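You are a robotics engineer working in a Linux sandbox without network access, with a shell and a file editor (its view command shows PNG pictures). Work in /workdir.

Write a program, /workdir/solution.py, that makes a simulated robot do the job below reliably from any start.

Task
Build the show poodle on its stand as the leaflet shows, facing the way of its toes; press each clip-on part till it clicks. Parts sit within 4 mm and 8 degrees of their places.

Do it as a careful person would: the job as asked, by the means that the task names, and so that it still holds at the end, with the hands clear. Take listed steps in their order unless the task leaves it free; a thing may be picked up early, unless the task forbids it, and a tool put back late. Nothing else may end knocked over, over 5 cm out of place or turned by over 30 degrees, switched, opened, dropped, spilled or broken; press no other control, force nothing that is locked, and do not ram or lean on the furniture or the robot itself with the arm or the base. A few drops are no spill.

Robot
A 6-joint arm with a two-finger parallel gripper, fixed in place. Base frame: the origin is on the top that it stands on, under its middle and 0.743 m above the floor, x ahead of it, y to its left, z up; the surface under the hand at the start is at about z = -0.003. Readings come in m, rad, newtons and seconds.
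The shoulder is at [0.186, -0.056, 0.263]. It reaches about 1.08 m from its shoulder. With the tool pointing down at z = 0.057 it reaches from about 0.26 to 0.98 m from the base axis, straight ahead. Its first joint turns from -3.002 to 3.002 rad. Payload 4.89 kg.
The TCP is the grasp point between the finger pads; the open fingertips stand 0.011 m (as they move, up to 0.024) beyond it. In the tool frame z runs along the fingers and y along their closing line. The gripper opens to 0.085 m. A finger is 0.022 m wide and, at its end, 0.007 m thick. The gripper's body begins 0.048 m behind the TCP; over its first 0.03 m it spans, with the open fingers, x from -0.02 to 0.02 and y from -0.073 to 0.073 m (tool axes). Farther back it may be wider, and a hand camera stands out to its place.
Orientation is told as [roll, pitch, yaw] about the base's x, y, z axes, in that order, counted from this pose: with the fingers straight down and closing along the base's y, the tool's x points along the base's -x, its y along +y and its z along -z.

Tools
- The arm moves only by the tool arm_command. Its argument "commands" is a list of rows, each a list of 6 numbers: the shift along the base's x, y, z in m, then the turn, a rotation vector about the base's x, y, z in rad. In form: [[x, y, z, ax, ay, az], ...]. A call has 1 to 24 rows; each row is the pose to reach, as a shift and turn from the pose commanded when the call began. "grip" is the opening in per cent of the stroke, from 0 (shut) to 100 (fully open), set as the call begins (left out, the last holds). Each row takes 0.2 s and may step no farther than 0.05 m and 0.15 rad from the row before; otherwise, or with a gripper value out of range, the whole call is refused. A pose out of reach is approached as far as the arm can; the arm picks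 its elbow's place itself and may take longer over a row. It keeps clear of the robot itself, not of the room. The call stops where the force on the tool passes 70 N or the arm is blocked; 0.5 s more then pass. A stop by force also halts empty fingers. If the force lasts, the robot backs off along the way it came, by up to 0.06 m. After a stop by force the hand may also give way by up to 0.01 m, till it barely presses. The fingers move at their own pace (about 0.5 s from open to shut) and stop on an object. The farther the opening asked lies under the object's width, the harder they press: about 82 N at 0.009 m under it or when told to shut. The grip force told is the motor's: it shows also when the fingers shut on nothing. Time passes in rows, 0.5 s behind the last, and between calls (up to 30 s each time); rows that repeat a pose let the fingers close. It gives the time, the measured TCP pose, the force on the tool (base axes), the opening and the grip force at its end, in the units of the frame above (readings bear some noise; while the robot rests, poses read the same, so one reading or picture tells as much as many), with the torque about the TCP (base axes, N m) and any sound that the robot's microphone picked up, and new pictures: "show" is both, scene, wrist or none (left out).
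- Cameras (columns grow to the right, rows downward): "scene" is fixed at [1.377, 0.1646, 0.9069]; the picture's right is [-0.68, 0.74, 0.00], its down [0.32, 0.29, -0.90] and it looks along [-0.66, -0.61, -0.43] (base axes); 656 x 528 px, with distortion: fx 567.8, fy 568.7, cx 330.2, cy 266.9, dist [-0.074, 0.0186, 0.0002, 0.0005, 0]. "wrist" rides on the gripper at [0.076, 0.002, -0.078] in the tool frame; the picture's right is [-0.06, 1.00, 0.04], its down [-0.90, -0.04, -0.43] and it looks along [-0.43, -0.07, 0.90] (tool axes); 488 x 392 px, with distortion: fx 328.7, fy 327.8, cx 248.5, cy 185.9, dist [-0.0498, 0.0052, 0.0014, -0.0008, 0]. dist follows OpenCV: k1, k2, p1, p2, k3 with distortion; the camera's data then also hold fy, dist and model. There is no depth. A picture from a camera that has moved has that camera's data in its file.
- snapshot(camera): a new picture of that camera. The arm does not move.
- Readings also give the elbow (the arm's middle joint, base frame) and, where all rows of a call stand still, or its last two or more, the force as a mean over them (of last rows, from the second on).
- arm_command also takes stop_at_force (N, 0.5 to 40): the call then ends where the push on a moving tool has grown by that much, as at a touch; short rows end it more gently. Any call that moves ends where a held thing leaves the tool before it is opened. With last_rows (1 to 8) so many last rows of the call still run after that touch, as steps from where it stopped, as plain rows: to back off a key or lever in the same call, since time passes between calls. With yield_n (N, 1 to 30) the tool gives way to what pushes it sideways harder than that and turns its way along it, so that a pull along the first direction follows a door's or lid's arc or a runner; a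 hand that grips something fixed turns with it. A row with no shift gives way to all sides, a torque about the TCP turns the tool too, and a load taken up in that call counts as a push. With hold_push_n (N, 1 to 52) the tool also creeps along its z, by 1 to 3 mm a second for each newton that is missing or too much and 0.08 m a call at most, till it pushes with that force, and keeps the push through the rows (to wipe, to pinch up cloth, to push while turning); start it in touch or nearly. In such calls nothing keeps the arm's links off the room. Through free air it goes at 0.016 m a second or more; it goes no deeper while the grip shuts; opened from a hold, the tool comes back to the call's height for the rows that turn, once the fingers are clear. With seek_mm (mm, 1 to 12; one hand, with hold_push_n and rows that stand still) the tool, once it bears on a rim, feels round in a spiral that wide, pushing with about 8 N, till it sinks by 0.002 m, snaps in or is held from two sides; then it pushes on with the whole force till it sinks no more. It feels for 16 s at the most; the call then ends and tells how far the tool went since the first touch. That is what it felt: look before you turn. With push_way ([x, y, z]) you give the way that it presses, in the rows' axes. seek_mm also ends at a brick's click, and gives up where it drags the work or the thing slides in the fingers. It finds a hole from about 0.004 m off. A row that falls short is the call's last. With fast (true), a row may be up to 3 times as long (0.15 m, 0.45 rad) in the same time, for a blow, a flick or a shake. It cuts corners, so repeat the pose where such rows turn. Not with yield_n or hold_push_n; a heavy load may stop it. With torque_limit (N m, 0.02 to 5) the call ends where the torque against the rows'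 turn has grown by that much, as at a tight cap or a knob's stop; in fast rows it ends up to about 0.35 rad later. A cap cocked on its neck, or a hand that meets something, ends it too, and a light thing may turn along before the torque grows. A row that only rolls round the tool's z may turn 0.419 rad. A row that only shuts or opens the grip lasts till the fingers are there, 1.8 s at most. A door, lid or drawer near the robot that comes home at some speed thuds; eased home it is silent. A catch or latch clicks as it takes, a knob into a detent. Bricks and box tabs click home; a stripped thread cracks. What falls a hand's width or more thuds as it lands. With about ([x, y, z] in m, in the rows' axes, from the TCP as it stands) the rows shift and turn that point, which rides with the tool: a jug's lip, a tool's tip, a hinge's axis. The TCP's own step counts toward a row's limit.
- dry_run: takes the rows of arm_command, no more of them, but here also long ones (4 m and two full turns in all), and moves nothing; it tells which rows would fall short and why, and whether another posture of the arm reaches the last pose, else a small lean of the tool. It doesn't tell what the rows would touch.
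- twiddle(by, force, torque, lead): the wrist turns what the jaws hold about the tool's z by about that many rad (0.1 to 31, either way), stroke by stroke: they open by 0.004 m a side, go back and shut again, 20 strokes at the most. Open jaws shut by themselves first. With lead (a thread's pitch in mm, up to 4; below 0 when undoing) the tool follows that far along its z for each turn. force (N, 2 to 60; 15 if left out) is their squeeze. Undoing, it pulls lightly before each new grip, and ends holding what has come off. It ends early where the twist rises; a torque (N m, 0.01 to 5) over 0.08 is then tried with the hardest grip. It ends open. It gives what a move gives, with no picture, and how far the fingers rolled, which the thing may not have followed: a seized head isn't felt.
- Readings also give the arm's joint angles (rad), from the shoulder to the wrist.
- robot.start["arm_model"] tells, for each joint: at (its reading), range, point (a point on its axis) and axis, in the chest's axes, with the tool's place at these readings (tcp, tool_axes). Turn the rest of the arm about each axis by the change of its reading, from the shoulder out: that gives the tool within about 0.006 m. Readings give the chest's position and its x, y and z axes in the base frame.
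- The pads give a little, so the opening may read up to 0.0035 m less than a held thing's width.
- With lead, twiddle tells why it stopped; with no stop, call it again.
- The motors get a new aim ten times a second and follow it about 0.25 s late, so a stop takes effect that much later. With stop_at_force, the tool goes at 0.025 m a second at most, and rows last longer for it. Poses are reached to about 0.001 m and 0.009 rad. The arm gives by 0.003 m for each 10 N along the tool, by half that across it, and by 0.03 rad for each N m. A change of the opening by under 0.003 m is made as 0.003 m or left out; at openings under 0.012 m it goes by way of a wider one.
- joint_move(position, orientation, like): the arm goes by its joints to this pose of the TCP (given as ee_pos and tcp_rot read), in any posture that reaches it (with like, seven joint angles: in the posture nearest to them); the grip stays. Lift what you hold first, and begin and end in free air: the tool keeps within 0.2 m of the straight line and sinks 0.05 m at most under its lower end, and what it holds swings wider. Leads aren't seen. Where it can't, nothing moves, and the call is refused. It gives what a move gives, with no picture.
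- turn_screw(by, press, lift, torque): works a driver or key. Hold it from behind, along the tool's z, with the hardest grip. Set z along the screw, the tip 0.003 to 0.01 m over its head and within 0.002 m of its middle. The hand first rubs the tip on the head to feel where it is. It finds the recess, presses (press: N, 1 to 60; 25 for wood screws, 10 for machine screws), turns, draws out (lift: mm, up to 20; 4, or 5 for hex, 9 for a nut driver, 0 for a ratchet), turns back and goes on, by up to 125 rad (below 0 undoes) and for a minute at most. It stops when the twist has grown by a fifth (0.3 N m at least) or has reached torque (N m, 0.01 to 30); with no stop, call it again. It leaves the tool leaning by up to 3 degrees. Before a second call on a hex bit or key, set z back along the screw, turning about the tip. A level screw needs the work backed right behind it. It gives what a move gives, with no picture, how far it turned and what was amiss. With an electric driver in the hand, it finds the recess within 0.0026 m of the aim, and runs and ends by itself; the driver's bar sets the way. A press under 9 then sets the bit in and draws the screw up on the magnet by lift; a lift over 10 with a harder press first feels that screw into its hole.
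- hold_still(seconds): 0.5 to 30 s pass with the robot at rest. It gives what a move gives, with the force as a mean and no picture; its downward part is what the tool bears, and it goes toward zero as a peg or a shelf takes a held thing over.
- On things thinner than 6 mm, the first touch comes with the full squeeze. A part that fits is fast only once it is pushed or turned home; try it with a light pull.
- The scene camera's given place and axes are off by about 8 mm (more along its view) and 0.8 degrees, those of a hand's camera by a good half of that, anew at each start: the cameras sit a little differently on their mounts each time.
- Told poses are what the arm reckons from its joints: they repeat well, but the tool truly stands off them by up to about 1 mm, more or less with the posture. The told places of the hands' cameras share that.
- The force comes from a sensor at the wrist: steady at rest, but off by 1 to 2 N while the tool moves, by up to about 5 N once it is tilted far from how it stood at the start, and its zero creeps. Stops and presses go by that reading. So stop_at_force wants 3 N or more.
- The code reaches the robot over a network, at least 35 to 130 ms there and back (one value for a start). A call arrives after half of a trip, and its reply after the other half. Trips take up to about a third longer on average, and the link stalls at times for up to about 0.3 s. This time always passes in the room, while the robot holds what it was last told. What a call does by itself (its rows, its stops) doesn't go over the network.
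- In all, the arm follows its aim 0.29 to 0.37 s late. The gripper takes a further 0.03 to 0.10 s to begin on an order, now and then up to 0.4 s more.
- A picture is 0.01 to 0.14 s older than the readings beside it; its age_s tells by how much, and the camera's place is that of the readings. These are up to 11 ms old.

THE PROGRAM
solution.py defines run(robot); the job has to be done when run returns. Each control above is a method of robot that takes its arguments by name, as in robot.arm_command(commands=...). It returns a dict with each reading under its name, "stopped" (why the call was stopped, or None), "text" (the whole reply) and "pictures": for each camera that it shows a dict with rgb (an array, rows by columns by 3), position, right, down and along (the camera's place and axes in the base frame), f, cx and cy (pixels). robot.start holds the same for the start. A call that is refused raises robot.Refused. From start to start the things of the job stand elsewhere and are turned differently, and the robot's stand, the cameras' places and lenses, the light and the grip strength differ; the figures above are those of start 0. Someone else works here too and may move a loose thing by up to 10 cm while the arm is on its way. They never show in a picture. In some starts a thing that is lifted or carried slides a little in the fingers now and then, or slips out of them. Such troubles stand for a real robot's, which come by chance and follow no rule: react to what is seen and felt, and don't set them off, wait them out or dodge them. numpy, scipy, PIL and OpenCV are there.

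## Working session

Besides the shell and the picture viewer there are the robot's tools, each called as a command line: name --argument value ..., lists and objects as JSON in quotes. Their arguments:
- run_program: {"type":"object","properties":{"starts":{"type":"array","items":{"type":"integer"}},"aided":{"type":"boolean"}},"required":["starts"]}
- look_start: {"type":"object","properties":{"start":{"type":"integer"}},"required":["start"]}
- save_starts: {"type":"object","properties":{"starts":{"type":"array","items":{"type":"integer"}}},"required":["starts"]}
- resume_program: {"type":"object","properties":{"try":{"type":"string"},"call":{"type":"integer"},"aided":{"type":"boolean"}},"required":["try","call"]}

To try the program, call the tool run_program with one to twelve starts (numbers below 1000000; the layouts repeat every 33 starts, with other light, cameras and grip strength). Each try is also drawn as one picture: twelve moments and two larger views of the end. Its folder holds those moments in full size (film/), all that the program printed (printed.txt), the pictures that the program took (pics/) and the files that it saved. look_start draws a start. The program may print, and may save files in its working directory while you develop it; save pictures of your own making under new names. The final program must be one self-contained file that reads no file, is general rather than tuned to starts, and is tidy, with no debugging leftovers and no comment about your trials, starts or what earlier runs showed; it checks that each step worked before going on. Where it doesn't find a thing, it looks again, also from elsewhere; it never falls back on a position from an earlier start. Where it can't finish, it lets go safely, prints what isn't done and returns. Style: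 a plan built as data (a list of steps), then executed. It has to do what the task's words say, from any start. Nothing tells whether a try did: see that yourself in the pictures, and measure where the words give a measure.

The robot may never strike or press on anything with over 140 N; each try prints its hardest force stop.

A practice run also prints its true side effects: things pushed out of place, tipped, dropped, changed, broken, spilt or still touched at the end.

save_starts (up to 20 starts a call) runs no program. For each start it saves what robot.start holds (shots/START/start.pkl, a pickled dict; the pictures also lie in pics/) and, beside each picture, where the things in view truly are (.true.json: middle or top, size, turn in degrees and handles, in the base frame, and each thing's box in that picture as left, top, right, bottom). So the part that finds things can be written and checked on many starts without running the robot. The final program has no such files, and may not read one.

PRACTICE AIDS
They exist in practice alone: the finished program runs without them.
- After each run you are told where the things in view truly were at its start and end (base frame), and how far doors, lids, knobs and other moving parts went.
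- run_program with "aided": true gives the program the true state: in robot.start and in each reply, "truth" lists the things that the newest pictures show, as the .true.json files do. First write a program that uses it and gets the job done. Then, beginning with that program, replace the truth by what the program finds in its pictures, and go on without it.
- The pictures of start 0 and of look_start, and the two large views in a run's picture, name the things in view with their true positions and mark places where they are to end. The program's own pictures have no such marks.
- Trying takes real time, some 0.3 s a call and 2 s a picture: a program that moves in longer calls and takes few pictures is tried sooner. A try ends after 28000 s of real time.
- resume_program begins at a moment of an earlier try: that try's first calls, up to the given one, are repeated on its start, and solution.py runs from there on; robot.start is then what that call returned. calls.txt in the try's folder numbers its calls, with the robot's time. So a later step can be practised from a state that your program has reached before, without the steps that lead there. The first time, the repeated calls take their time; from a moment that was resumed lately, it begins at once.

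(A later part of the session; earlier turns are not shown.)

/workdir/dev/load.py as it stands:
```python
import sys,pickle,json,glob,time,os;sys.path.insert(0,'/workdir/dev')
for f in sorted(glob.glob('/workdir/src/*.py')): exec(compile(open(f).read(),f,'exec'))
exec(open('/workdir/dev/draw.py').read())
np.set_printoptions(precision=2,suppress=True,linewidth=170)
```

```bash
cd /workdir && cat src/44_room.py src/46_arm.py
```

```text
class Room:
    """What is known of the bench and the things on it."""

    def __init__(self):
        self.bench, self.scale = 0.0, 1.0
        self.mats, self.leaflet = [], None
        self.built, self.loose, self.missing = [], [], []
        self.pegs = np.zeros((0, 3))

    @property
    def things(self):
        return self.built + self.loose

    @property
    def head(self):
        """The built head and what rides on it; it can swivel on the neck."""
        return [thing for thing in self.built if thing.kind in (HEAD, EAR, TOPKNOT)]

    def besides(self, thing):
        return [other for other in self.things if other is not thing]

    def seat(self, step):
        """Where the step's part belongs."""
        carrier = next(thing for thing in self.built if thing.kind is step.carrier)
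        return Pose(carrier.world(np.array(step.seat) * MM), carrier.pose.R)

    def lose(self, thing):
        """Notes that a loose part is not where it was thought to be."""
        self.loose.remove(thing)
        self.missing.append(thing)

    def floor(self, points):
        on_mat = np.zeros(np.shape(points)[:-1], bool)
        for mat in self.mats:
            on_mat |= mat.beyond(points) < Mat.RIM_WIDTH
        height = Mat.FELT * on_mat
        if self.built:
            plate = STAND.pieces[0].points.max(0)
            height = np.where(np.all(np.abs(self.built[0].local(points)[..., :2]) < plate[:2], -1), plate[2] * self.scale, height)
        return self.bench + height

    def obstacles(self, without=None):
        solid = [thing.cloud for thing in self.things + [self.leaflet] if thing not in (None, without)]
        solid += [self.pegs + 2 * MM * heading(angle) + share * Mat.PEG * EZ for angle in np.arange(4) * np.pi / 2 for share in (0.5, 1)]
        return Obstacles(np.vstack([mat.rim for mat in self.mats] + solid), self.floor)

    def outside(self, points):
        """How far the points lie outside the stretch of bench that the mats span."""
        corners = [mat.pose(np.c_[mat.half * [(1, 1), (1, -1), (-1, 1), (-1, -1)], np.zeros(4)]) for mat in self.mats]
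        hull = ConvexHull(np.vstack(corners)[:, :2]).equations
        return (points[..., :2] @ hull[:, :2].T + hull[:, 2]).max(-1)

    def escapes(self, thing):
        """Level shifts that bring a hemmed-in thing into the open, the best first."""
        tree, found = self.obstacles(thing).tree, []
        for angle in np.arange(36) * np.pi / 18:
            shifts = np.arange(0, 0.13, 0.004)[:, None] * heading(angle)
            space, outside = tree.query(thing.centre + shifts)[0], self.outside(thing.centre + shifts)
            passable = (np.minimum.accumulate(space) > 0.7 * space[0]) & (outside < max(outside[0], -0.03) + 0.01)
            gain = np.minimum(space * passable, thing.kind.radius + 0.015) - space[0] - 0.06 * length(shifts)
            found.append((gain.max(), shifts[gain.argmax()]))
        return [shift for gain, shift in best_first(found) if gain > 2 * MM]

    def free_spots(self, radius, near, base):
        """Clear, level places within easy reach for setting a part down, the best first."""
        chart = Chart(np.mean([mat.pose.p for mat in self.mats], 0), 0.45, 0.01)
        points = chart.points(self.floor(chart.points(0.0)))
        solid = self.obstacles().points
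        space, elbowroom = (cKDTree(solid[solid[:, 2] > self.bench + low, :2]).query(chart.xy)[0] for low in (0, 0.07))
        reach = length(chart.xy - base[:2])
        score = (np.minimum(space, radius + 0.05) + 1.5 * (points[..., 2] - self.bench) - 0.04 * length(points - near)
                 - 0.3 * np.maximum(np.abs(reach - 0.58) - 0.17, 0) - 0.2 * np.maximum(0.14 - elbowroom, 0))
        score[(self.outside(points) > -0.025) | (space < radius + 0.008)] = -1
        return [points[cell] for cell in chart.peaks(score, 0.03, -0.5, 8)]


class Obstacles:
    """Measures how far the arm and what it carries stay from a cloud of points and the floor."""

    MARGINS = MM * np.array([1, 1.5, 3, 4, 5, 8, 8, 8])
    CORNERS = np.array(list(itertools.product((0, 1), repeat=3)))

    def __init__(self, points, floor):
        self.points, self.floor = np.vstack([points, (0, 0, -9)]), floor
        self.tree, self.squares = cKDTree(self.points), length(self.points) ** 2

    @classmethod
    def to_points(cls, tool, gap, points):
        local = tool.R.T @ points.T - (tool.p @ tool.R)[:, None]
        local[1] = np.abs(local[1])
        return min(np.maximum(low - local, local - high).max(0).min(initial=1) - margin
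                   for (low, high), margin in zip(hand_boxes(gap)[..., None], cls.MARGINS))

    @classmethod
    def above(cls, tool, gap, floor):
        """The hand's spare height over a floor, for the pads and for the rest."""
        corners = hand_boxes(gap)[:, cls.CORNERS, np.arange(3)]
        corners = tool(np.concatenate([corners, corners * [1, -1, 1]], 1))
        heights = (corners[..., 2] - floor(corners)).min(1)
        return heights[0] - 0.3 * MM, (heights - cls.MARGINS)[1:].min()

    def to_hand(self, tool, gap):
        middle = tool((0.02, 0, -0.06))
        near = self.squares - self.points @ (2 * middle) < 0.14 ** 2 - middle @ middle
        return self.to_points(tool, gap, self.points.compress(near, 0))

    def to_links(self, links):
        ends = np.array([link[:2] for link in links])
        points = np.linspace(ends[:, 0], ends[:, 1], 10)
        spare = np.minimum(self.tree.query(points, distance_upper_bound=0.12)[0], points[..., 2] - self.floor(points))
        return (spare - [link[2] + 0.012 for link in links]).min()

    def to_load(self, thing):
        points = thing.world(thing.kind.cloud[::3])
        return min(self.tree.query(points, distance_upper_bound=0.04)[0].min(), (points[:, 2] - self.floor(points)).min())


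class Dropped(Trouble):
    """The held part has left the fingers."""

    def __init__(self, thing):
        super().__init__(f"the {thing.kind.name} slipped out of the fingers")
        self.thing = thing


class Arm:
    """Moves the robot clear of what the room holds. `load` is the held thing, in the tool frame."""

    GIVE = np.array([0.15, 0.15, 0.38]) * MM  # for each newton
    BERTH = 0.02  # kept from everything on the way
    SIDESTEPS = [np.zeros(3)] + [0.025 * heading(angle) for angle in np.arange(8) * np.pi / 4]

    def __init__(self, robot, room):
        self.robot, self.room = robot, room
        self.reading = robot.start
        self.linkage, self.camera = Linkage(robot.start), Camera()
        self.load, self.clicks, self.stride = None, 0, 0.048
        self.mount = self.pose.inverse() @ self.picture().told

    @property
    def pose(self):
        return Pose(self.reading["ee_pos"], Rotation.from_euler("xyz", self.reading["tcp_rot"]).as_matrix() @ TOOL_DOWN)

    @property
    def gap(self):
        return min(self.reading["finger_gap"], STROKE)

    @property
    def force(self):
        return np.array(self.reading["contact_force"])

    @property
    def joints(self):
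        solved = self.linkage.joints(self.pose, 0)
        return np.delete(self.reading["joint angles"], 2) if solved is None else solved

    @property
    def held(self):
        thing = self.load.at(self.pose @ self.load.pose)
        if thing.kind.soft:
            thing.squash(self.pose.R[:, 1], self.gap + 0.5 * MM)
        return thing

    def picture(self):
        view = View(self.robot.snapshot(camera="wrist")["pictures"]["wrist"], self.camera)
        view.add_screen(fingers(self.pose, self.gap))
        if self.room.leaflet:
            view.add_screen(self.room.leaflet)
        return view

    def command(self, rows, **options):
        try:
            self.reading = self.robot.arm_command(commands=rows, **options)
        except self.robot.Refused as refusal:
            raise Trouble(f"a move was refused ({refusal})") from refusal
        self.clicks += any(sound in str(self.reading.get("heard")) for sound in ("snap", "click"))
        if self.load and self.reading["grasp_force"] < 3:
            thing, self.load = self.load.at(self.held.pose), None
            raise Dropped(thing)
        return not self.reading["stopped"]

    def rest(self, rows=2, **options):
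        return self.command([[0.0] * 6] * rows, **options)

    def grip(self, gap):
        self.rest(3, grip=float(np.clip(100 * gap / STROKE, 0, 100)))

    def follow(self, poses, step=0.048, **options):
        """Goes straight from pose to pose; tells whether it got there without a stop."""
        start = self.pose
        path = rows_through(start, poses, step) + poses[-1:]
        for first in range(0, len(path), 21):
            part = path[first:first + 21]
            if not self.command(as_commands(start, part), **options) or length(part[-1].p - self.pose.p) > 0.02:
                return False
            start = part[-1]
        return True

    def feel_to(self, goal, step, force):
        """Goes gently to the goal, on past mere brushes; False if something stands in the way."""
        idle = self.force
        for _ in range(3):
            if self.follow([goal], step, stop_at_force=force) or length(goal.p - self.pose.p) < 1.5 * MM:
                return True
            if length(self.force - idle) > force:
                break
        return False

    def settle(self, goal, tolerance):
        """Takes out what is left between the tool and its goal; False if it bears on something."""
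        idle = self.force
        for _ in range(3):
            if length(goal.p - self.pose.p) < tolerance and length(rotvec_of(goal.R @ self.pose.R.T)) < 0.005:
                break
            self.follow([goal], 0.01)
            if length(self.force - idle) > 3.5:
                return False
        return True

    def shift(self, shift):
        self.follow([self.pose.shifted(shift)], 0.01)

    def push(self, idle, force, lowest):
        """Pushes straight down, bit by bit, up to this force over the `idle` reading or till it clicks."""
        clicks = self.clicks
        for _ in range(25):
            felt = self.force - idle
            if self.clicks > clicks or felt[2] > force or self.pose.p[2] < lowest:
                break
            self.shift(self.GIVE * np.r_[felt[:2], -np.clip(force - felt[2], 3, 7)])

    def ease(self, idle):
        """Gives way till hardly any force is left on the tool."""
        for _ in range(4):
            if length(self.force - idle) < 2.5:
                break
            self.shift(self.GIVE * (self.force - idle))

    def allows(self, poses):
        """Whether the robot can go through these poses without meeting itself."""
        chosen = [poses[k] for k in np.unique(np.linspace(0, len(poses) - 1, 24).round().astype(int))]
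        try:
            return "would fall short" not in self.robot.dry_run(commands=as_commands(self.pose, chosen))
        except self.robot.Refused:
            return False

    def clearance(self, tool, gap, obstacles):
        """The least spare room round hand and arm at this pose; the pads may come near the floor."""
        joints = self.linkage.joints(tool, 0)
        if joints is None:
            return -1.0
        pads, rest = obstacles.above(tool, gap, obstacles.floor)
        links = self.linkage.chain(joints)[1]
        return min(8 * pads, rest, obstacles.to_hand(tool, gap), obstacles.to_links(links), 4 * to_forearm(tool, links))

    def raised(self, pose, height):
        """Joint angles for the pose lifted to this height, drawn to mid-reach as far as need be."""
        lifted = pose.shifted(EZ * max(height - pose.p[2], 0))
        outward = (lifted.p - self.linkage.TOOL * pose.R[:, 2] - self.linkage.base) * [1, 1, 0]
        for share in np.linspace(0, 1, 11):
            joints = self.linkage.joints(lifted.shifted(share * (0.5 * unit(outward) - outward)), 0.025)
            if joints is not None:
                return joints
        return None

    def ascent(self, pose, heights, free):
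        """A free way up from the pose through as many of the heights as can be; it steps aside where it must."""
        path = [pose]
        for height in heights:
            options = ((self.raised(path[-1].shifted(aside), height), berth)
                       for berth in (self.BERTH, 0.01, 0.003) for aside in self.SIDESTEPS)
            options = ((self.linkage.chain(joints)[0], berth) for joints, berth in options if joints is not None)
            higher = next((option for option, berth in options if free([path[-1], option], berth)), None)
            if higher is None:
                break
            path.append(higher)
        return path[1:]

    def routes(self, goal, gap):
        """Ways to the goal that keep clear of the things on the bench, the lowest first."""
        start, obstacles = self.pose, self.room.obstacles()

        def spare(pose):
            room = self.clearance(pose, gap, obstacles)
            return min(room, obstacles.to_load(self.load.at(pose @ self.load.pose))) if self.load else room

        ends = [(pose, max(spare(pose), -0.01)) for pose in (start, goal)]

        def free(poses, berth=self.BERTH):
            return all(spare(pose) > min([berth] + [room - 0.002 + 0.12 * length(pose.p - end.p) for end, room in ends])
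                       for pose in rows_through(poses[0], poses[1:], 0.025))

        low, high = sorted((start.p[2], goal.p[2]))
        heights = high + 0.035 * np.arange(np.ceil((low - high) / 0.035), max((0.52 - high) / 0.035, 1))
        up, down = (self.ascent(pose, heights, free) for pose in (start, goal))
        levels = [level for level in range(min(len(up), len(down))) if heights[level] >= high]
        for level, detour in [(level, False) for level in levels] + [(level, True) for level in levels[-3:]]:
            stops = [self.linkage.joints(pose, 0) for pose in (up[level], down[level])]
            if detour:
                stops[1:1] = [np.r_[stop[0], 0.1, 1.45, 1.55, np.pi / 2, stop[5]] for stop in stops]
            across = [up[level]] + [pose for pair in itertools.pairwise(stops) for pose in self.linkage.sweep(*pair)]
            path = up[:level] + across + down[:level][::-1] + [goal]
            path = [pose for before, pose in zip([start] + path, path) if not pose.matches(before)] or [goal]
            if free(across):
                yield path

    def travel(self, goal, gap=None):
        """Goes to the goal through free air, to end with the fingers `gap` apart; False if there is no way."""
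        gap = self.gap if gap is None else gap
        routes = self.routes(goal, min(gap, self.gap)) if self.effort(goal) < np.inf else ()
        path = next(filter(self.allows, itertools.islice(routes, 0, 12, 3)), None)
        if path is None:
            return False
        if gap < self.gap - MM:
            self.grip(gap)
        if not self.follow(path, self.stride):
            self.stride = 0.015
            raise Trouble(f"the arm was stopped on its way ({self.reading['stopped']})")
        if gap > self.gap + MM and not self.load:
            self.grip(gap)
        return True

    def rise(self, height):
        """Goes up to this height, as straight as the reach allows."""
        joints = self.raised(self.pose, height)
        return self.follow([self.pose.shifted(0.02 * EZ)] if joints is None else self.linkage.sweep(self.joints, joints))

    def effort(self, goal):
        """The largest turn of a joint on the way to the goal; infinite if it is out of reach."""
        joints = self.linkage.joints(goal)
        return np.inf if joints is None else np.abs(joints - self.joints).max()

    def eye_pose(self, target, distance, azimuth, slant):
        """The tool pose that aims the camera at the target, towards `azimuth` and `slant` off plumb."""
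        along = np.sin(slant) * heading(azimuth) - np.cos(slant) * EZ
        right = heading(azimuth + np.pi / 2)
        return Pose(target - distance * along, np.c_[right, np.cross(along, right), along]) @ self.mount.inverse()

    def look(self, target, distance, count, slants=(0.35, 0.6, 0.85), known=(), subject=None):
        """Pictures of the target from directions well apart from each other and from `known` views."""
        obstacles, blockers = self.room.obstacles(), self.room.obstacles(subject).tree
        options = []
        for azimuth, slant, extra in itertools.product(np.arange(16) * np.pi / 8, slants, (0, 0.05, 0.12, 0.2)):
            tool = self.eye_pose(target, distance + extra, azimuth, slant)
            if self.clearance(tool, STROKE, obstacles) > 0.018:
                way = unit(tool(self.mount.p) - target)
                sight = blockers.query(target + np.arange(0.035, distance + extra, 0.01)[:, None] * way)[0].min()
                options.append((tool, way, -4 * extra - 50 * max(0.018 - sight, 0)))
        views = []
        while options and len(views) < count:
            ways = [view.pose.p - target for view in (*known, *views)]
            options.sort(key=lambda option: option[2] - 0.08 * self.effort(option[0])
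                         + min([1.2] + [angle_between(option[1], way) for way in ways]))
            if self.travel(options.pop()[0], None if self.load else STROKE):
                views.append(self.picture())
                if self.load:
                    views[-1].add_screen(self.held)
        return views or [self.picture()]
```

```bash
cd /workdir && cat src/32_find.py src/50_survey.py
```

```text
def seen_values(views, points, image_of):
    """For each view, its image's values at these points; NaN where it does not see them."""
    pixels = [view.project(points) for view in views]
    return np.array([np.where(view.sees(at), sample(image_of(view), at), np.nan) for view, at in zip(views, pixels)])


def ranked(values, share):
    """The value that this share of the seeing views lie under; 0 where fewer than two see."""
    count = np.isfinite(values).sum(0)
    rank = (share * count).astype(int).clip(0, len(values) - 1)
    return np.where(count >= 2, np.take_along_axis(np.sort(values, 0), rank[None], 0)[0], 0)


def solidity(views, points, doubters):
    """How surely each point lies within something of the parts' warm colours; this share of the views may deny it."""
    return ranked(seen_values(views, points, lambda view: view.warm), doubters).astype(np.float32)


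def balance_white(views, middles):
    """Takes the bench round the mats as the camera's white."""
    ring = np.array([middle + reach * heading(angle) for middle in middles for reach in (0.2, 0.23)
                     for angle in np.arange(0, 6.28, 0.05)])
    colours = np.vstack([sample(view.rgb, view.project(ring))[view.sees(view.project(ring))] for view in views]) + 1
    colours = colours[colours.sum(1) > np.percentile(colours.sum(1), 35)]
    views[0].camera.white = np.median(colours / colours.mean(1, keepdims=True), axis=0)
    for view in views:
        view.develop()


class Mat:
    """A felt mat with a raised rim."""

    FELT, RIM, RIM_WIDTH, PEG = 8.3 * MM, 12.5 * MM, 5 * MM, 12 * MM

    def __init__(self, views, middle, bench):
        chart = Chart(middle, 0.28, 1.5 * MM)
        cold = seen_values(views, chart.points(bench + self.RIM), lambda view: -view.warmth)
        felt = cv2.morphologyEx((ranked(cold, 0.5) > 0.075).astype(np.uint8), cv2.MORPH_OPEN, chart.disc(4 * MM))
        labels, count = ndimage.label(felt)
        sizes = ndimage.sum(length(chart.xy - middle[:2]) < 0.15, labels, np.arange(1, count + 1))
        if not count or sizes.max() * chart.cell ** 2 < 0.015:
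            raise Trouble("a mat is not where it seemed to be")
        centre, sides, angle = cv2.minAreaRect(chart.xy[labels == 1 + sizes.argmax()].astype(np.float32))
        self.pose = Pose([*centre, bench], turn(EZ * np.radians(angle)))
        self.half = np.array(sides) / 2

    def beyond(self, points):
        """How far the points lie outside the felt."""
        return (np.abs(self.pose.inverse()(points)[..., :2]) - self.half).max(-1)

    @cached_property
    def rim(self):
        points = Chart(self.pose.p, 0.25, 2 * MM).points(self.pose.p[2] + self.RIM)
        points = points[np.abs(self.beyond(points) - self.RIM_WIDTH / 2) <= self.RIM_WIDTH / 2]
        return np.vstack([points, points[::2] - 5 * MM * EZ])

    def pegs(self, views, things):
        """The feet of the small wooden pegs that stand on the felt."""
        chart = Chart(self.pose.p, 0.21, 1.2 * MM)
        points = chart.points(self.pose.p[2] + self.FELT + self.PEG / 2)
        warmth = seen_values(views, points, lambda view: np.where(view.uncovered(things, 2), view.warmth, np.float32("nan")))
        inside = (self.beyond(points) < -7 * MM) & (np.isfinite(warmth).sum(0) >= 2)
        if not inside.any():
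            return np.zeros((0, 3))
        warmth = ranked(warmth, 0.22)
        score = np.where(inside, warmth - 0.35 * np.median(warmth[inside]), -1)
        return np.reshape([points[cell] - self.PEG / 2 * EZ for cell in chart.peaks(score, 6 * MM, 0, 60)], (-1, 3))


def find_leaflet(views, bench):
    """The leaflet on its easel, as a wedge, from the print that matches between pictures."""
    sift, points = cv2.SIFT_create(contrastThreshold=0.02), []
    marks = [sift.detectAndCompute(cv2.normalize(view.planes[..., 0], None, 0, 255, cv2.NORM_MINMAX, cv2.CV_8U), view.clear)
             for view in views]
    for (one, (keys, codes)), (two, (other_keys, other_codes)) in itertools.combinations(zip(views, marks), 2):
        base = two.pose.p - one.pose.p
        if not 0.06 < length(base) < 0.35 or min(len(keys), len(other_keys)) < 10:
            continue
        for best, second in cv2.BFMatcher().knnMatch(codes, other_codes, k=2):
            if best.distance < 0.75 * second.distance:
                rays = np.c_[one.rays(keys[best.queryIdx].pt), -two.rays(other_keys[best.trainIdx].pt)]
                depths = np.linalg.lstsq(rays, base, rcond=None)[0]
                if length(rays @ depths - base) < 4 * MM and 0.1 < depths.min() and depths.max() < 0.8:
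                    points.append(one.pose.p + depths[0] * rays[:, 0])
    points = np.array([point for point in points if 0.015 < point[2] - bench < 0.4])
    random, members = np.random.default_rng(0), []
    for _ in range(600 if len(points) > 30 else 0):
        a, b, c = points[random.choice(len(points), 3, replace=False)]
        normal = unit(np.cross(b - a, c - a))
        close = points[(np.abs((points - a) @ normal) < 4 * MM) & (points[:, 2] > bench + 0.04)]
        if 0.1 < abs(normal[2]) < 0.8 and len(close) > len(members):
            members = close
    if len(members) < 30:
        raise Trouble("the leaflet was not found")
    middle = members.mean(0)
    normal = np.linalg.svd(members - middle, full_matrices=False)[2][2]
    normal *= np.sign(normal[2])
    along = unit(np.cross(EZ, normal))
    up = np.cross(normal, along)
    spread = np.sort((members - middle) @ along)[[2, -3]]
    half = max(215 + max(404 - np.ptp(spread) / MM, 0) / 2, np.ptp(spread) / MM / 2 + 10)
    foot = middle + along * spread.mean() - up * (middle[2] - bench) / up[2]
    top = 310 * np.array([length(up[:2]), up[2]])
    section = np.vstack([np.linspace((-5, 0), top - (5, 0), 12), np.linspace((top[0] + 40, 0), top + (8, 0), 12)])
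    wedge = Piece([(x, y, z) for x in np.linspace(-half, half, 16) for y, z in section], "steel")
    return Thing(Kind("leaflet", [wedge]), Pose(foot, np.c_[along, np.cross(EZ, along), EZ]))


def rest_poses(kind, scale):
    """The kind's ways of lying on the level z = 0, each as a list of things turned about z."""
    for lean in kind.leans:
        count = 1 if kind.jaws is None and lean % 180 == 0 else 24 if kind.radius < 0.06 else 48
        things = []
        for yaw in np.arange(count) * 2 * np.pi / count:
            thing = Thing(kind, Pose(R=turn(yaw * EZ) @ turn(np.radians(lean) * EX)), scale)
            thing.nudge(-np.r_[thing.centre[:2], thing.world(kind.points)[:, 2].min()])
            things.append(thing)
        yield things


def footprint(thing, chart):
    """A filter that answers to the thing's coloured outline, seen from above."""
    half = int((thing.kind.radius * thing.scale + 0.01) / chart.cell)
    mask = np.zeros((2 * half + 1,) * 2, np.uint8)
    for piece in thing.pieces:
        if piece.colour not in ("steel", "post", "plate"):
            corners = cv2.convexHull(((thing.world(piece.points)[:, :2] / chart.cell + half) * 16).astype(np.int32))
            cv2.fillConvexPoly(mask, corners, int(piece.colour != "bore" or piece.radius < 6 * MM), shift=4)
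    around = cv2.dilate(mask, chart.disc(7 * MM)) - cv2.dilate(mask, chart.disc(2 * MM))
    return (mask / mask.sum() - 0.7 * around / around.sum()).astype(np.float32)


def colour_match(thing, views, others):
    """How well the colours just inside the outline suit the thing (0 to 1)."""
    colours = []
    for view in views:
        points, normals, names = outline(thing, view, others)
        chosen = np.isin(names, ("pink", "yellow", "red"))
        colours.append(sample(view.planes, view.project(thing.world(points[chosen])) - 2 * normals[chosen]))
    light, warm, yellow = np.vstack(colours).T
    if len(light) < 12:
        return 0.0
    warmth, hue = warm / (light + 10), np.median(yellow) / max(np.median(warm), 1)
    ramp = {"pink": (0.45, 0.2), "yellow": (-0.08, 0.16), "red": (0.0, -0.2), "plate": (0.45, 0.2)}[thing.kind.colour]
    suits = np.clip((hue - ramp[0]) / (ramp[1] - ramp[0]), 0, 1)
    return np.mean(warmth > 0.05) * (0.78 + 0.22 * suits)


def likeness(thing, views, others=()):
    views = [view for view in views if thing.shows_in(view)]
    return agreement(thing, views, others) * colour_match(thing, views, others) if views else 0.0


def best_views(views, point, count=4):
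    seeing = [view for view in views if view.sees(view.project(point[None]))[0]]
    return sorted(seeing, key=lambda view: length(view.pose.p - point))[:count]


def candidates(kind, scale, views, chart, floor, others=(), tries=5):
    """Fitted guesses of where things of this kind lie on the chart, as (likeness, thing)."""
    found = []
    for things in rest_poses(kind, scale):
        main = next(piece for piece in kind.pieces if piece.colour != "plate")
        solid = solidity(views, chart.points(floor + things[0].world(main.centre)[2]), 0.5 if kind is STAND else 0.22)
        scores = np.array([cv2.filter2D(solid, -1, footprint(thing, chart), borderType=cv2.BORDER_CONSTANT) for thing in things])
        for cell in chart.peaks(scores.max(0), 0.008, 0.4, tries):
            best = scores[(slice(None), *cell)].argmax()
            for index in {best, (best + len(things) // 2) % len(things)}:
                thing = things[index].at(things[index].pose.shifted(chart.points(floor)[cell]))
                near = best_views(views, thing.centre)
                if len(near) >= 2:
                    reach = max(6 * MM * near[0].focal[0] / length(near[0].pose.p - thing.centre), 4)
                    adjust([thing], near, ties(4 * MM, 0.1), others, (reach, 0.7 * reach, 2.5, 2))
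                    found.append((likeness(thing, near, others), thing))
    return best_first(found)


def dark_spot(thing, view, others):
    """The pixel of a dark hole that the picture shows within the thing's outline, or None."""
    nearer = [other for other in others if length(other.centre - view.pose.p) < length(thing.centre - view.pose.p)]
    inside = (1 - view.uncovered([thing])) & view.uncovered(nearer, 2) & cv2.erode(view.clear, None, iterations=3)
    size = 2 * int(4.5 * MM * view.focal[0] / length(view.pose.p - thing.centre)) + 1
    light = view.planes[..., 0] * inside
    filled = cv2.morphologyEx(light, cv2.MORPH_CLOSE, cv2.getStructuringElement(cv2.MORPH_ELLIPSE, (size, size)))
    depth = (filled - light) / (filled + 10) * cv2.erode(inside, None, iterations=2)
    if depth.max() < 0.3:
        return None
    labels = ndimage.label(depth > depth.max() / 2)[0]
    return np.argwhere(labels == labels.flat[depth.argmax()]).mean(0)[::-1]


def turned_to(thing, axis):
    """The thing, turned about its grip point to have this axis."""
    R = swing(thing.axis, axis) @ thing.pose.R
    return thing.at(Pose(thing.world(thing.kind.grip * EZ) - thing.kind.grip * thing.scale * R[:, 2], R))


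def by_its_bore(thing, views, others):
    """Guesses for a bead, as (likeness, thing), that have its bore where the pictures show it; none if they don't."""
    middle, ways = thing.world(thing.kind.grip * EZ), []
    for view in views:
        pixel = dark_spot(thing, view, others)
        if pixel is not None:
            ray = view.rays(pixel)
            aside = np.cross(ray, np.cross(view.pose.p - middle, ray))
            ways.append(ray * np.sqrt(max(length(middle - thing.pose.p) ** 2 - aside @ aside, 0)) - aside)
    if not ways:
        return []
    guesses = [turned_to(thing, axis) for axis in (sum(ways), thing.axis * np.sign(sum(ways) @ thing.axis))]
    for guess in guesses:
        adjust([guess], views, ties(4 * MM, 0.2), others, (8, 5, 3, 2))
    return [(likeness(guess, views, others), guess) for guess in guesses]


def clash(a, b):
    """Whether two things claim the same room."""
    if length(a.centre - b.centre) > a.kind.radius + b.kind.radius:
        return False
    return max(a.contains(b.cloud, 1 * MM).mean(), b.contains(a.cloud, 1 * MM).mean()) > 0.15


# ------------------------------------------------------------------------------------ looking

class Lookout:
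    """Keeps the room's account of things true, by looking with the hand camera."""

    HEIGHT = 0.36  # the TCP stays above this till the things on the bench are known

    def __init__(self, arm, room):
        self.arm, self.room = arm, room

    def from_above(self, target, offset):
        """A picture of the target from high up, as near to this offset from it as the arm gets."""
        for share in np.linspace(0, 0.8, 9):
            place = target + offset - self.arm.linkage.base * [1, 1, 0]
            sight = (share * (place - 0.55 * unit(place)) - offset) * [1, 1, 0] - (self.HEIGHT + 0.08) * EZ
            tool = self.arm.eye_pose(target, length(sight), bearing(sight), angle_between(sight, -EZ))
            if self.arm.travel(tool.shifted(EZ * max(self.HEIGHT - tool.p[2], 0)), STROKE):
                return [self.arm.picture()]
        return []

    def overview(self):
        """Finds the mats; gives their middles and pictures of the bench from high up."""
        arm, scene = self.arm, Camera()
        views = [View(arm.robot.start["pictures"]["scene"], scene)]
        arm.rise(self.HEIGHT + 0.04)
        ahead = bearing(arm.pose.p)
        for swivel in (0, 0.6, -0.6, 1.2, -1.2, 0):
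            middles = spot_mats(views)
            if middles:
                views = self.tour(middles)
                middles = spot_mats(views)
                if middles:
                    return middles, views
            else:
                views += self.from_above(0.7 * heading(ahead + swivel), -0.3 * heading(ahead + swivel))
                views.append(View(arm.robot.snapshot(camera="scene")["pictures"]["scene"], scene))
        raise Trouble("the mats with the parts were not found")

    def tour(self, middles):
        near, far = middles
        middle, along = (near + far) / 2, unit(far - near)
        front = np.cross(EZ, along) * np.sign(np.cross(EZ, along) @ middle)
        leaflet = middle - 0.22 * front
        stations = [(near, -0.2, 0.05), (near, -0.02, 0.22), (near, 0, -0.08), (near, 0.2, 0.03),
                    (leaflet - 0.06 * along, -0.06, 0.28), (leaflet, 0, 0.34), (leaflet + 0.06 * along, 0.06, 0.28),
                    (far, -0.2, 0.22), (far, -0.22, -0.02), (far, 0.03, -0.05), (far, 0.14, -0.28)]
        return [view for target, a, b in stations for view in self.from_above(target, a * along + b * front)]

    def survey(self, wanted):
        """Finds leaflet, stand, mats and the wanted parts, and calibrates the hand camera on them."""
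        room = self.room
        middles, views = self.overview()
        balance_white(views, middles)
        room.leaflet = find_leaflet(views, room.bench)
        close = self.find_stand(views, (middles[0] + middles[1]) / 2)
        stand = room.built[0]
        room.bench, room.scale = stand.pose.p[2], stand.scale
        room.leaflet = find_leaflet(views, room.bench)
        for view in views + close:
            view.add_screen(room.leaflet)
        room.mats = [Mat(views, middle, room.bench) for middle in middles]
        self.find_parts(wanted, views + close, [Chart(mat.pose.p, 0.33, 2 * MM) for mat in room.mats])
        sure = [thing for thing in room.loose if likeness(thing, best_views(views, thing.centre), room.things) > 0.85]
        adjust([stand] + sure, views + close, ties(0.01, (1e-3, 1e-3, 0.1)), room.loose, (2.5, 2), calibrate=True)
        room.bench, room.scale = stand.pose.p[2], stand.scale
        room.mats = [Mat(views, middle, room.bench) for middle in middles]
        self.note_pegs(views + close, stand.centre, np.inf)

    def find_stand(self, views, middle):
        """Measures the stand from near by, and which way its toes point; gives the new pictures."""
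        for _, stand in candidates(STAND, 1.0, views, Chart(middle, 0.3, 2 * MM), self.room.bench)[:4]:
            stand.pose = Pose(stand.pose.p, turn(EZ * bearing(stand.pose.R[:, 0])))
            self.room.built = [stand]
            close = self.arm.look(stand.centre, 0.29, 5, (0.15, 0.45, 0.7), subject=stand)
            adjust([stand], close, LEVEL, reaches=(16, 12, 8, 5, 3), calibrate=True)
            stand = max(stand, stand.at(stand.pose @ Pose(R=turn(np.pi * EZ))), key=lambda guess: agreement(guess, close))
            adjust([stand], close + views, LEVEL, reaches=(4, 2.5, 2), calibrate=True)
            if agreement(stand, close) > 0.7:
                self.room.built = [stand]
                return close
            self.arm.camera.correction = Pose()
        raise Trouble("the stand was not found")

    def find_parts(self, wanted, views, charts):
        """Adds to the loose parts those of the wanted kinds that the views show on the charts."""
        room, wanted = self.room, list(wanted)
        guesses = [guess for chart in charts for kind in dict.fromkeys(wanted)
                   for guess in candidates(kind, room.scale, views, chart, room.floor(chart.points(0.0)), room.things,
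                                           4 + 2 * wanted.count(kind))]
        for score, thing in best_first(guesses):
            if score > 0.7 and thing.kind in wanted and not any(clash(thing, other) for other in room.things):
                wanted.remove(thing.kind)
                room.loose.append(thing)

    def note_pegs(self, views, near, radius):
        """Renews what is known of the mats' pegs round a place; an upright part may hide one."""
        room = self.room
        hidden = [thing.pose.p for thing in room.loose if thing.axis[2] > 0.98 and radius == np.inf]
        feet = np.vstack([mat.pegs(views, room.things) for mat in room.mats] + hidden)
        shown = seen_values(views, room.pegs + Mat.PEG / 2 * EZ, lambda view: view.uncovered(room.things, 8))
        kept = (length(room.pegs - near) > radius) | (np.nansum(shown, 0) < 2)
        room.pegs = np.vstack([room.pegs[kept], feet[length(feet - near) <= radius]])

    def search(self, kind, places):
        """Looks at one place after another till a further part of this kind turns up."""
        room = self.room
        for place in places:
            before, place = len(room.loose), np.r_[place[:2], room.bench]
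            views = self.arm.look(place, 0.33, 3, (0.2, 0.45, 0.7))
            if len(views) > 1:
                self.find_parts([kind], views, [Chart(place, 0.28, 2 * MM)])
            if len(room.loose) > before:
                return

    def find_missing(self, kind):
        """Looks round where parts have gone missing, and all over the bench if none of this kind is known."""
        room = self.room
        first, second = (mat.pose.p for mat in room.mats)
        near = first
        while room.missing:
            thing = room.missing.pop()
            near = thing.centre
            self.search(thing.kind, [near])
        if not any(thing.kind is kind for thing in room.loose):
            aside = 0.35 * np.cross(EZ, second - first)
            places = [first + share * (second - first) + side * aside for side in (0, 1, -1) for share in (0, 0.5, 1, -0.4, 1.4)]
            self.search(kind, sorted(places, key=lambda place: length(place - near)))

    def identify(self, thing, views):
        """The ways in which a loose part may lie near its known place, as (likeness, thing), the best first."""
        room, kind, others = self.room, thing.kind, self.room.besides(thing)
        chart = Chart(thing.centre, kind.radius + 0.04, 1.5 * MM)
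        kept = Thing(kind, thing.pose, room.scale)
        adjust([kept], views, ties(4 * MM, 0.1), others, (8, 5, 3, 2))
        guesses = [(likeness(kept, views, others), kept)]
        guesses += candidates(kind, room.scale, views, chart, room.floor(chart.points(0.0)), others, 2)
        guesses = best_first((score + 0.02 * (guess.axis[2] > 0.9), guess) for score, guess in guesses
                             if not any(clash(guess, other) for other in others))
        if guesses and kind.bead:
            score, best = guesses[0]
            unseen = [(score, turned_to(best, EZ))] if kind is POMPOM else guesses
            return best_first(by_its_bore(best, views, others)) or unseen
        return guesses

    def measure(self, thing):
        """Measures a loose part from near by; gives the pictures, or None if it is no longer there."""
        room, kind, views = self.room, thing.kind, []
        for count in (2, 2 if kind.bead else 1):
            slants = (0.85, 1.05) if kind.bead and views else (0.35, 0.6, 0.85)
            views += self.arm.look(thing.centre, 0.14 + kind.radius, count, slants, views, thing)
            guesses = self.identify(thing, views) if len(views) > 1 else []
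            score, best = guesses[0] if guesses else (0, None)
            rivals = [other + 0.06 for other, guess in guesses if guess.axis @ best.axis < 0.8 and not kind.reversible]
            if score > max([0.8] + rivals) and kind is not POMPOM:
                break
        if score < 0.6:
            room.lose(thing)
            return None
        thing.pose, thing.scale = best.pose, room.scale
        if kind.reversible and thing.axis[2] < 0:
            thing.nudge(np.zeros(3), np.pi * thing.pose.R[:, 0])
        self.note_pegs(views, thing.centre, kind.radius + 0.025)
        return views

    def measure_load(self, view):
        """Finds how the held part sits in the fingers; gives how far it has slid, or infinity if it can't be made out."""
        arm, tool, before = self.arm, self.arm.pose, self.arm.held
        thing, score = None, 0.25
        swivel, roll = 0.1 if before.kind in (TOPKNOT, POMPOM) else 1.0, 0.05 if before.kind is BODY else 0.01
        stiffness = ties(np.array([3, 0.3, 3]) * MM, swivel * np.array([roll, 0.04, 0.01]), tool.R)
        lever = before.world(before.kind.grip * EZ) - before.centre
        stiffness[:3, 3:] = np.cross(lever, stiffness[:3, :3])
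        slips = itertools.product((0, 5, 10, 15, -6), (0, 0.2, -0.2, 0.45, -0.45))
        for slide, pivot in sorted(slips, key=lambda slip: abs(slip[0]) + 30 * abs(slip[1])):
            guess = arm.held
            guess.nudge(slide * MM * unit(tool.R[:, 1] * tool.R[2, 1] - EZ), swivel * pivot * tool.R[:, 1])
            adjust([guess], [view], stiffness, reaches=(12, 10, 8, 5, 3, 2))
            if agreement(guess, [view]) > score + 0.1:
                thing, score = guess, agreement(guess, [view])
            if score > 0.7:
                break
        if thing is None:
            return np.inf
        # One picture hardly tells the range, so a change of it counts only along with a shift that shows.
        shift, sight = thing.centre - before.centre, unit(thing.centre - view.pose.p)
        limit = 1.5 * length(np.cross(shift, sight))
        thing.nudge(sight * (np.clip(shift @ sight, -limit, limit) - shift @ sight))
        arm.load = thing.at(tool.inverse() @ thing.pose)
        return max(length(thing.centre - before.centre), length(thing.pose.p - before.pose.p))

    def measure_model(self, views, others=()):
        """Follows small shifts of the stand, and turns of the head; False if the stand is not where it was."""
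        room = self.room
        model = Group(room.built)
        adjust([model], views, ties((3 * MM, 3 * MM, 0.01 * MM), (1e-5, 1e-5, 0.05)), others, (8, 5, 3, 2))
        if agreement(model, views, others) < 0.5:
            return False
        model.take_along()
        if room.head:
            head, rest = Group(room.head), [*others, *(thing for thing in room.built if thing not in room.head)]
            guesses = [head.at(head.pose @ Pose(R=turn(yaw * EZ))) for yaw in (0, 0.12, -0.12, 0.3, -0.3)]
            for guess in guesses:
                adjust([guess], views, ties((2 * MM, 2 * MM, 0.01 * MM), (1e-5, 1e-5, 0.1)), rest, (8, 5, 3, 2))
            head.pose = max(guesses, key=lambda guess: agreement(guess, views, rest)).pose
            if agreement(head, views, rest) > 0.55:
                head.take_along()
        return True

    def find_model(self):
        """Finds the stand again after it has been moved."""
        room, model = self.room, Group(self.room.built)
        views = self.arm.look(model.centre, 0.36, 4, (0.3, 0.6, 0.85))
        guesses = [model] + [model.at(Pose(np.r_[stand.pose.p[:2], room.bench], turn(EZ * bearing(stand.pose.R[:, 0]))))
                             for _, stand in candidates(STAND, room.scale, views, Chart(model.pose.p, 0.3, 2 * MM), room.bench)]
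        for guess in guesses:
            adjust([guess], views, ties((0.01, 0.01, 0.01 * MM), (1e-5, 1e-5, 0.3)), reaches=(12, 8, 5, 3, 2))
        best = max(guesses, key=lambda guess: agreement(guess, views))
        if agreement(best, views) < 0.55:
            raise Lost("the stand was not found again")
        model.pose = best.pose
        model.take_along()

    def measure_seated(self, thing, step):
        """Measures a part that should be on the step's pin; False if it is not there."""
        views, guesses, others = [], [(0, thing)], self.room.besides(thing)
        for count in (2, 2):
            views += self.arm.look(thing.centre, 0.14 + thing.kind.radius, count, (0.6, 0.85, 1.1), views, thing)
            self.measure_model(views, [thing])
            for lift in np.arange(0, step.entry + 4, 4):
                guess = thing.at(self.room.seat(step).shifted(lift * MM * EZ))
                adjust([guess], views, ties(4 * MM, (0.01, 0.01, 0.1)), others, (6, 4, 2.5, 2))
                guesses = best_first(guesses + [(likeness(guess, views, others), guess)])
                if guesses[0][0] > 0.7:
                    thing.pose = guess.pose
                    return True
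        score, guess = guesses[0]
        thing.pose = guess.pose
        return score > 0.5
```

```bash
cd /workdir && cat dev/show.py | head -120; cat dev/brief.py; ls runs | tail -15; ls runs/021_start32 | head -30
```

```text
# usage: show.py RUN out.png  spec...   spec: N (call number: whole picture with all outlines) or Nc (crop on the thing fitted after it)
exec(open('/workdir/dev/load.py').read())
KINDS={k.name:k for k in list(globals().values()) if isinstance(k,Kind)}
def undump(d): return Thing(KINDS[d[0]],Pose(d[1],d[2]),d[3])
def getrun(run):
    pics,fits=pickle.load(open(f'/workdir/runs/{run}/log.pkl','rb')); s=pickle.load(open(f'/workdir/runs/{run}/state0.pkl','rb')) if os.path.exists(f'/workdir/runs/{run}/state0.pkl') else pickle.load(open(sorted(glob.glob(f'/workdir/runs/{run}/state*.pkl'))[0],'rb'))
    cam=Camera(); cam.correction,cam.white=Pose(*s['cam'][:2]),s['cam'][2]
    V={}
    for p in pics:
        if p['cam']!='wrist': continue
        v=View(p['pic'],cam); r=p['reading']; v.tool=Pose(r['ee_pos'],Rotation.from_euler('xyz',r['tcp_rot']).as_matrix()@TOOL_DOWN); v.add_screen(fingers(v.tool,min(r['finger_gap'],STROKE))); v.truth=p['truth']; v.who=p['who']; v.n=p['n']; V[p['n']]=v
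    return V,fits
class Fake:
    Refused=Exception
    def __init__(s,start): s.start=start
    def snapshot(s,**k): return s.start
    def dry_run(s,**k): return {}
def getstate(run,k):
    s=pickle.load(open(f'/workdir/runs/{run}/state{k}.pkl','rb')); b=Builder(Fake(s['start'])); b.arm.reading=s['reading']; b.arm.mount=Pose(*s['mount'])
    r = b.room; r.bench, r.scale, r.pegs = s['bench'], s['scale'], s['pegs']
    for p, R, h in s['mats']:
        m = Mat.__new__(Mat); m.pose, m.half = Pose(p, R), h; r.mats.append(m)
    r.leaflet = Thing(Kind('leaflet', [Piece(s['leaf'][0] / MM, 'steel')]), Pose(*s['leaf'][1:]))
    r.built, r.loose = [undump(d) for d in s['built']], [undump(d) for d in s['loose']]
    b.arm.camera.correction, b.arm.camera.white = Pose(*s['cam'][:2]), s['cam'][2]
    return b
def whole(v,things,pegs=(),k=1.5):
    im=cv2.resize((255*(v.rgb.clip(0,255)/255)**.8)[...,::-1].astype(np.uint8),None,fx=k,fy=k,interpolation=cv2.INTER_CUBIC)
    f=lambda p:tuple(int(round(x*16)) for x in (p+.5)*k-.5)
    for t in things:
        if t.shows_in(v):
            for p in v.project(t.world(outline(t,v,things,4)[0])): cv2.circle(im,f(p),10,(255,60,0),-1,16,4)
    if len(pegs):
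        P=v.project(pegs)
        for p in P[v.holds(P)]: cv2.circle(im,f(p),10,(0,0,255),-1,16,4)
    cv2.putText(im,str(v.n),(3,14),0,.5,(0,255,255)); return im
if __name__=='__main__':
    V,fits=getrun(sys.argv[1]); ims=[]
    for a in sys.argv[3:]:
        n=int(a.rstrip('cr')); f=next((f for f in fits if f[0]>=n and f[1]!='survey'),fits[-1]); t=undump(f[2]); o=[undump(d) for d in f[3]]
        ims.append(crop(t,V[n],o,label=f'{n} {f[1]} {t.kind.name}') if a[-1]=='c' else whole(V[n],[] if a[-1]=='r' else [t]+o))
    cols=4 if ims[0].shape[1]==320 else 2
    h=max(i.shape[0] for i in ims);w=max(i.shape[1] for i in ims);cols=min(cols,len(ims));M=np.zeros((h*-(-len(ims)//cols),w*cols,3),np.uint8)
    for j,i in enumerate(ims): M[j//cols*h:j//cols*h+i.shape[0],j%cols*w:j%cols*w+i.shape[1]]=i
    cv2.imwrite(sys.argv[2],M)
def holding(run,k,n):
    "builder in the state of step k, holding the load measured at call n"
    pics,fits=pickle.load(open(f'/workdir/runs/{run}/log.pkl','rb')); b=getstate(run,k); arm=b.arm
    f=[f for f in fits if f[1]=='load' and f[0]>=n][0]; arm.reading=[p for p in pics if p['n']==f[0]][0]['reading']
    t=undump(f[2]); arm.load=t.at(arm.pose.inverse()@t.pose); b.room.loose=[undump(d) for d in f[3]][len(b.room.built):]
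    return b
def tour(run):
    pics,fits=pickle.load(open(f'/workdir/runs/{run}/log.pkl','rb')); cam=Camera(); V=[]; T={}
    for p in pics:
        if p['who'][-2]=='from_above':
            v=View(p['pic'],cam); r=p['reading']; v.tool=Pose(r['ee_pos'],Rotation.from_euler('xyz',r['tcp_rot']).as_matrix()@TOOL_DOWN); v.add_screen(fingers(v.tool,.085)); V.append(v)
            for u in p['truth'] or []: T[u['name']]=u
    return V,T
# usage: brief.py RUN FIRST LAST [all]: trace of these steps; calls only during contact
import sys,re
run,a,b=sys.argv[1],int(sys.argv[2]),int(sys.argv[3]); mode=sys.argv[4] if len(sys.argv)>4 else ''
on=False;c=False
for l in open(f'/workdir/runs/{run}/trace.txt'):
    l=l.rstrip()
    if l.startswith('STEP'): on=a<=int(l.split()[1])<=b
    if not on or l.startswith('   f ') and b<18: continue
    if l.startswith((' fit',' press_on')): c=1
    if l.startswith((' let_go',' set_down',' measure')): c=False
    if l.startswith('  #'):
        if c and 'stop_at' in l: c=2
        if mode!='all' and not (c==2 and mode!='none') and 'heard' not in l and 'stopped' not in l: continue
    elif mode!='all' and l.startswith((' let_go',' thread')): continue
    l=re.sub(r'base d \[.*?\] ','',l); l=re.sub(r' +',' ',l).replace('[ ','[').replace("'stop_at_force'",'saf')
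    print(l[:int(sys.argv[5]) if len(sys.argv)>5 else 170])
019_start4
019_start7
019_start9
020_start1
021_start2
021_start25
021_start3
021_start32
021_start4
021_start5
021_start6
021_start7
021_start8
021_start9
022_start7
calls.txt
film
film.png
log.pkl
pics
printed.txt
solution.py
state0.pkl
state1.pkl
state2.pkl
state3.pkl
state4.pkl
state5.pkl
state6.pkl
stateend.pkl
trace.txt
```

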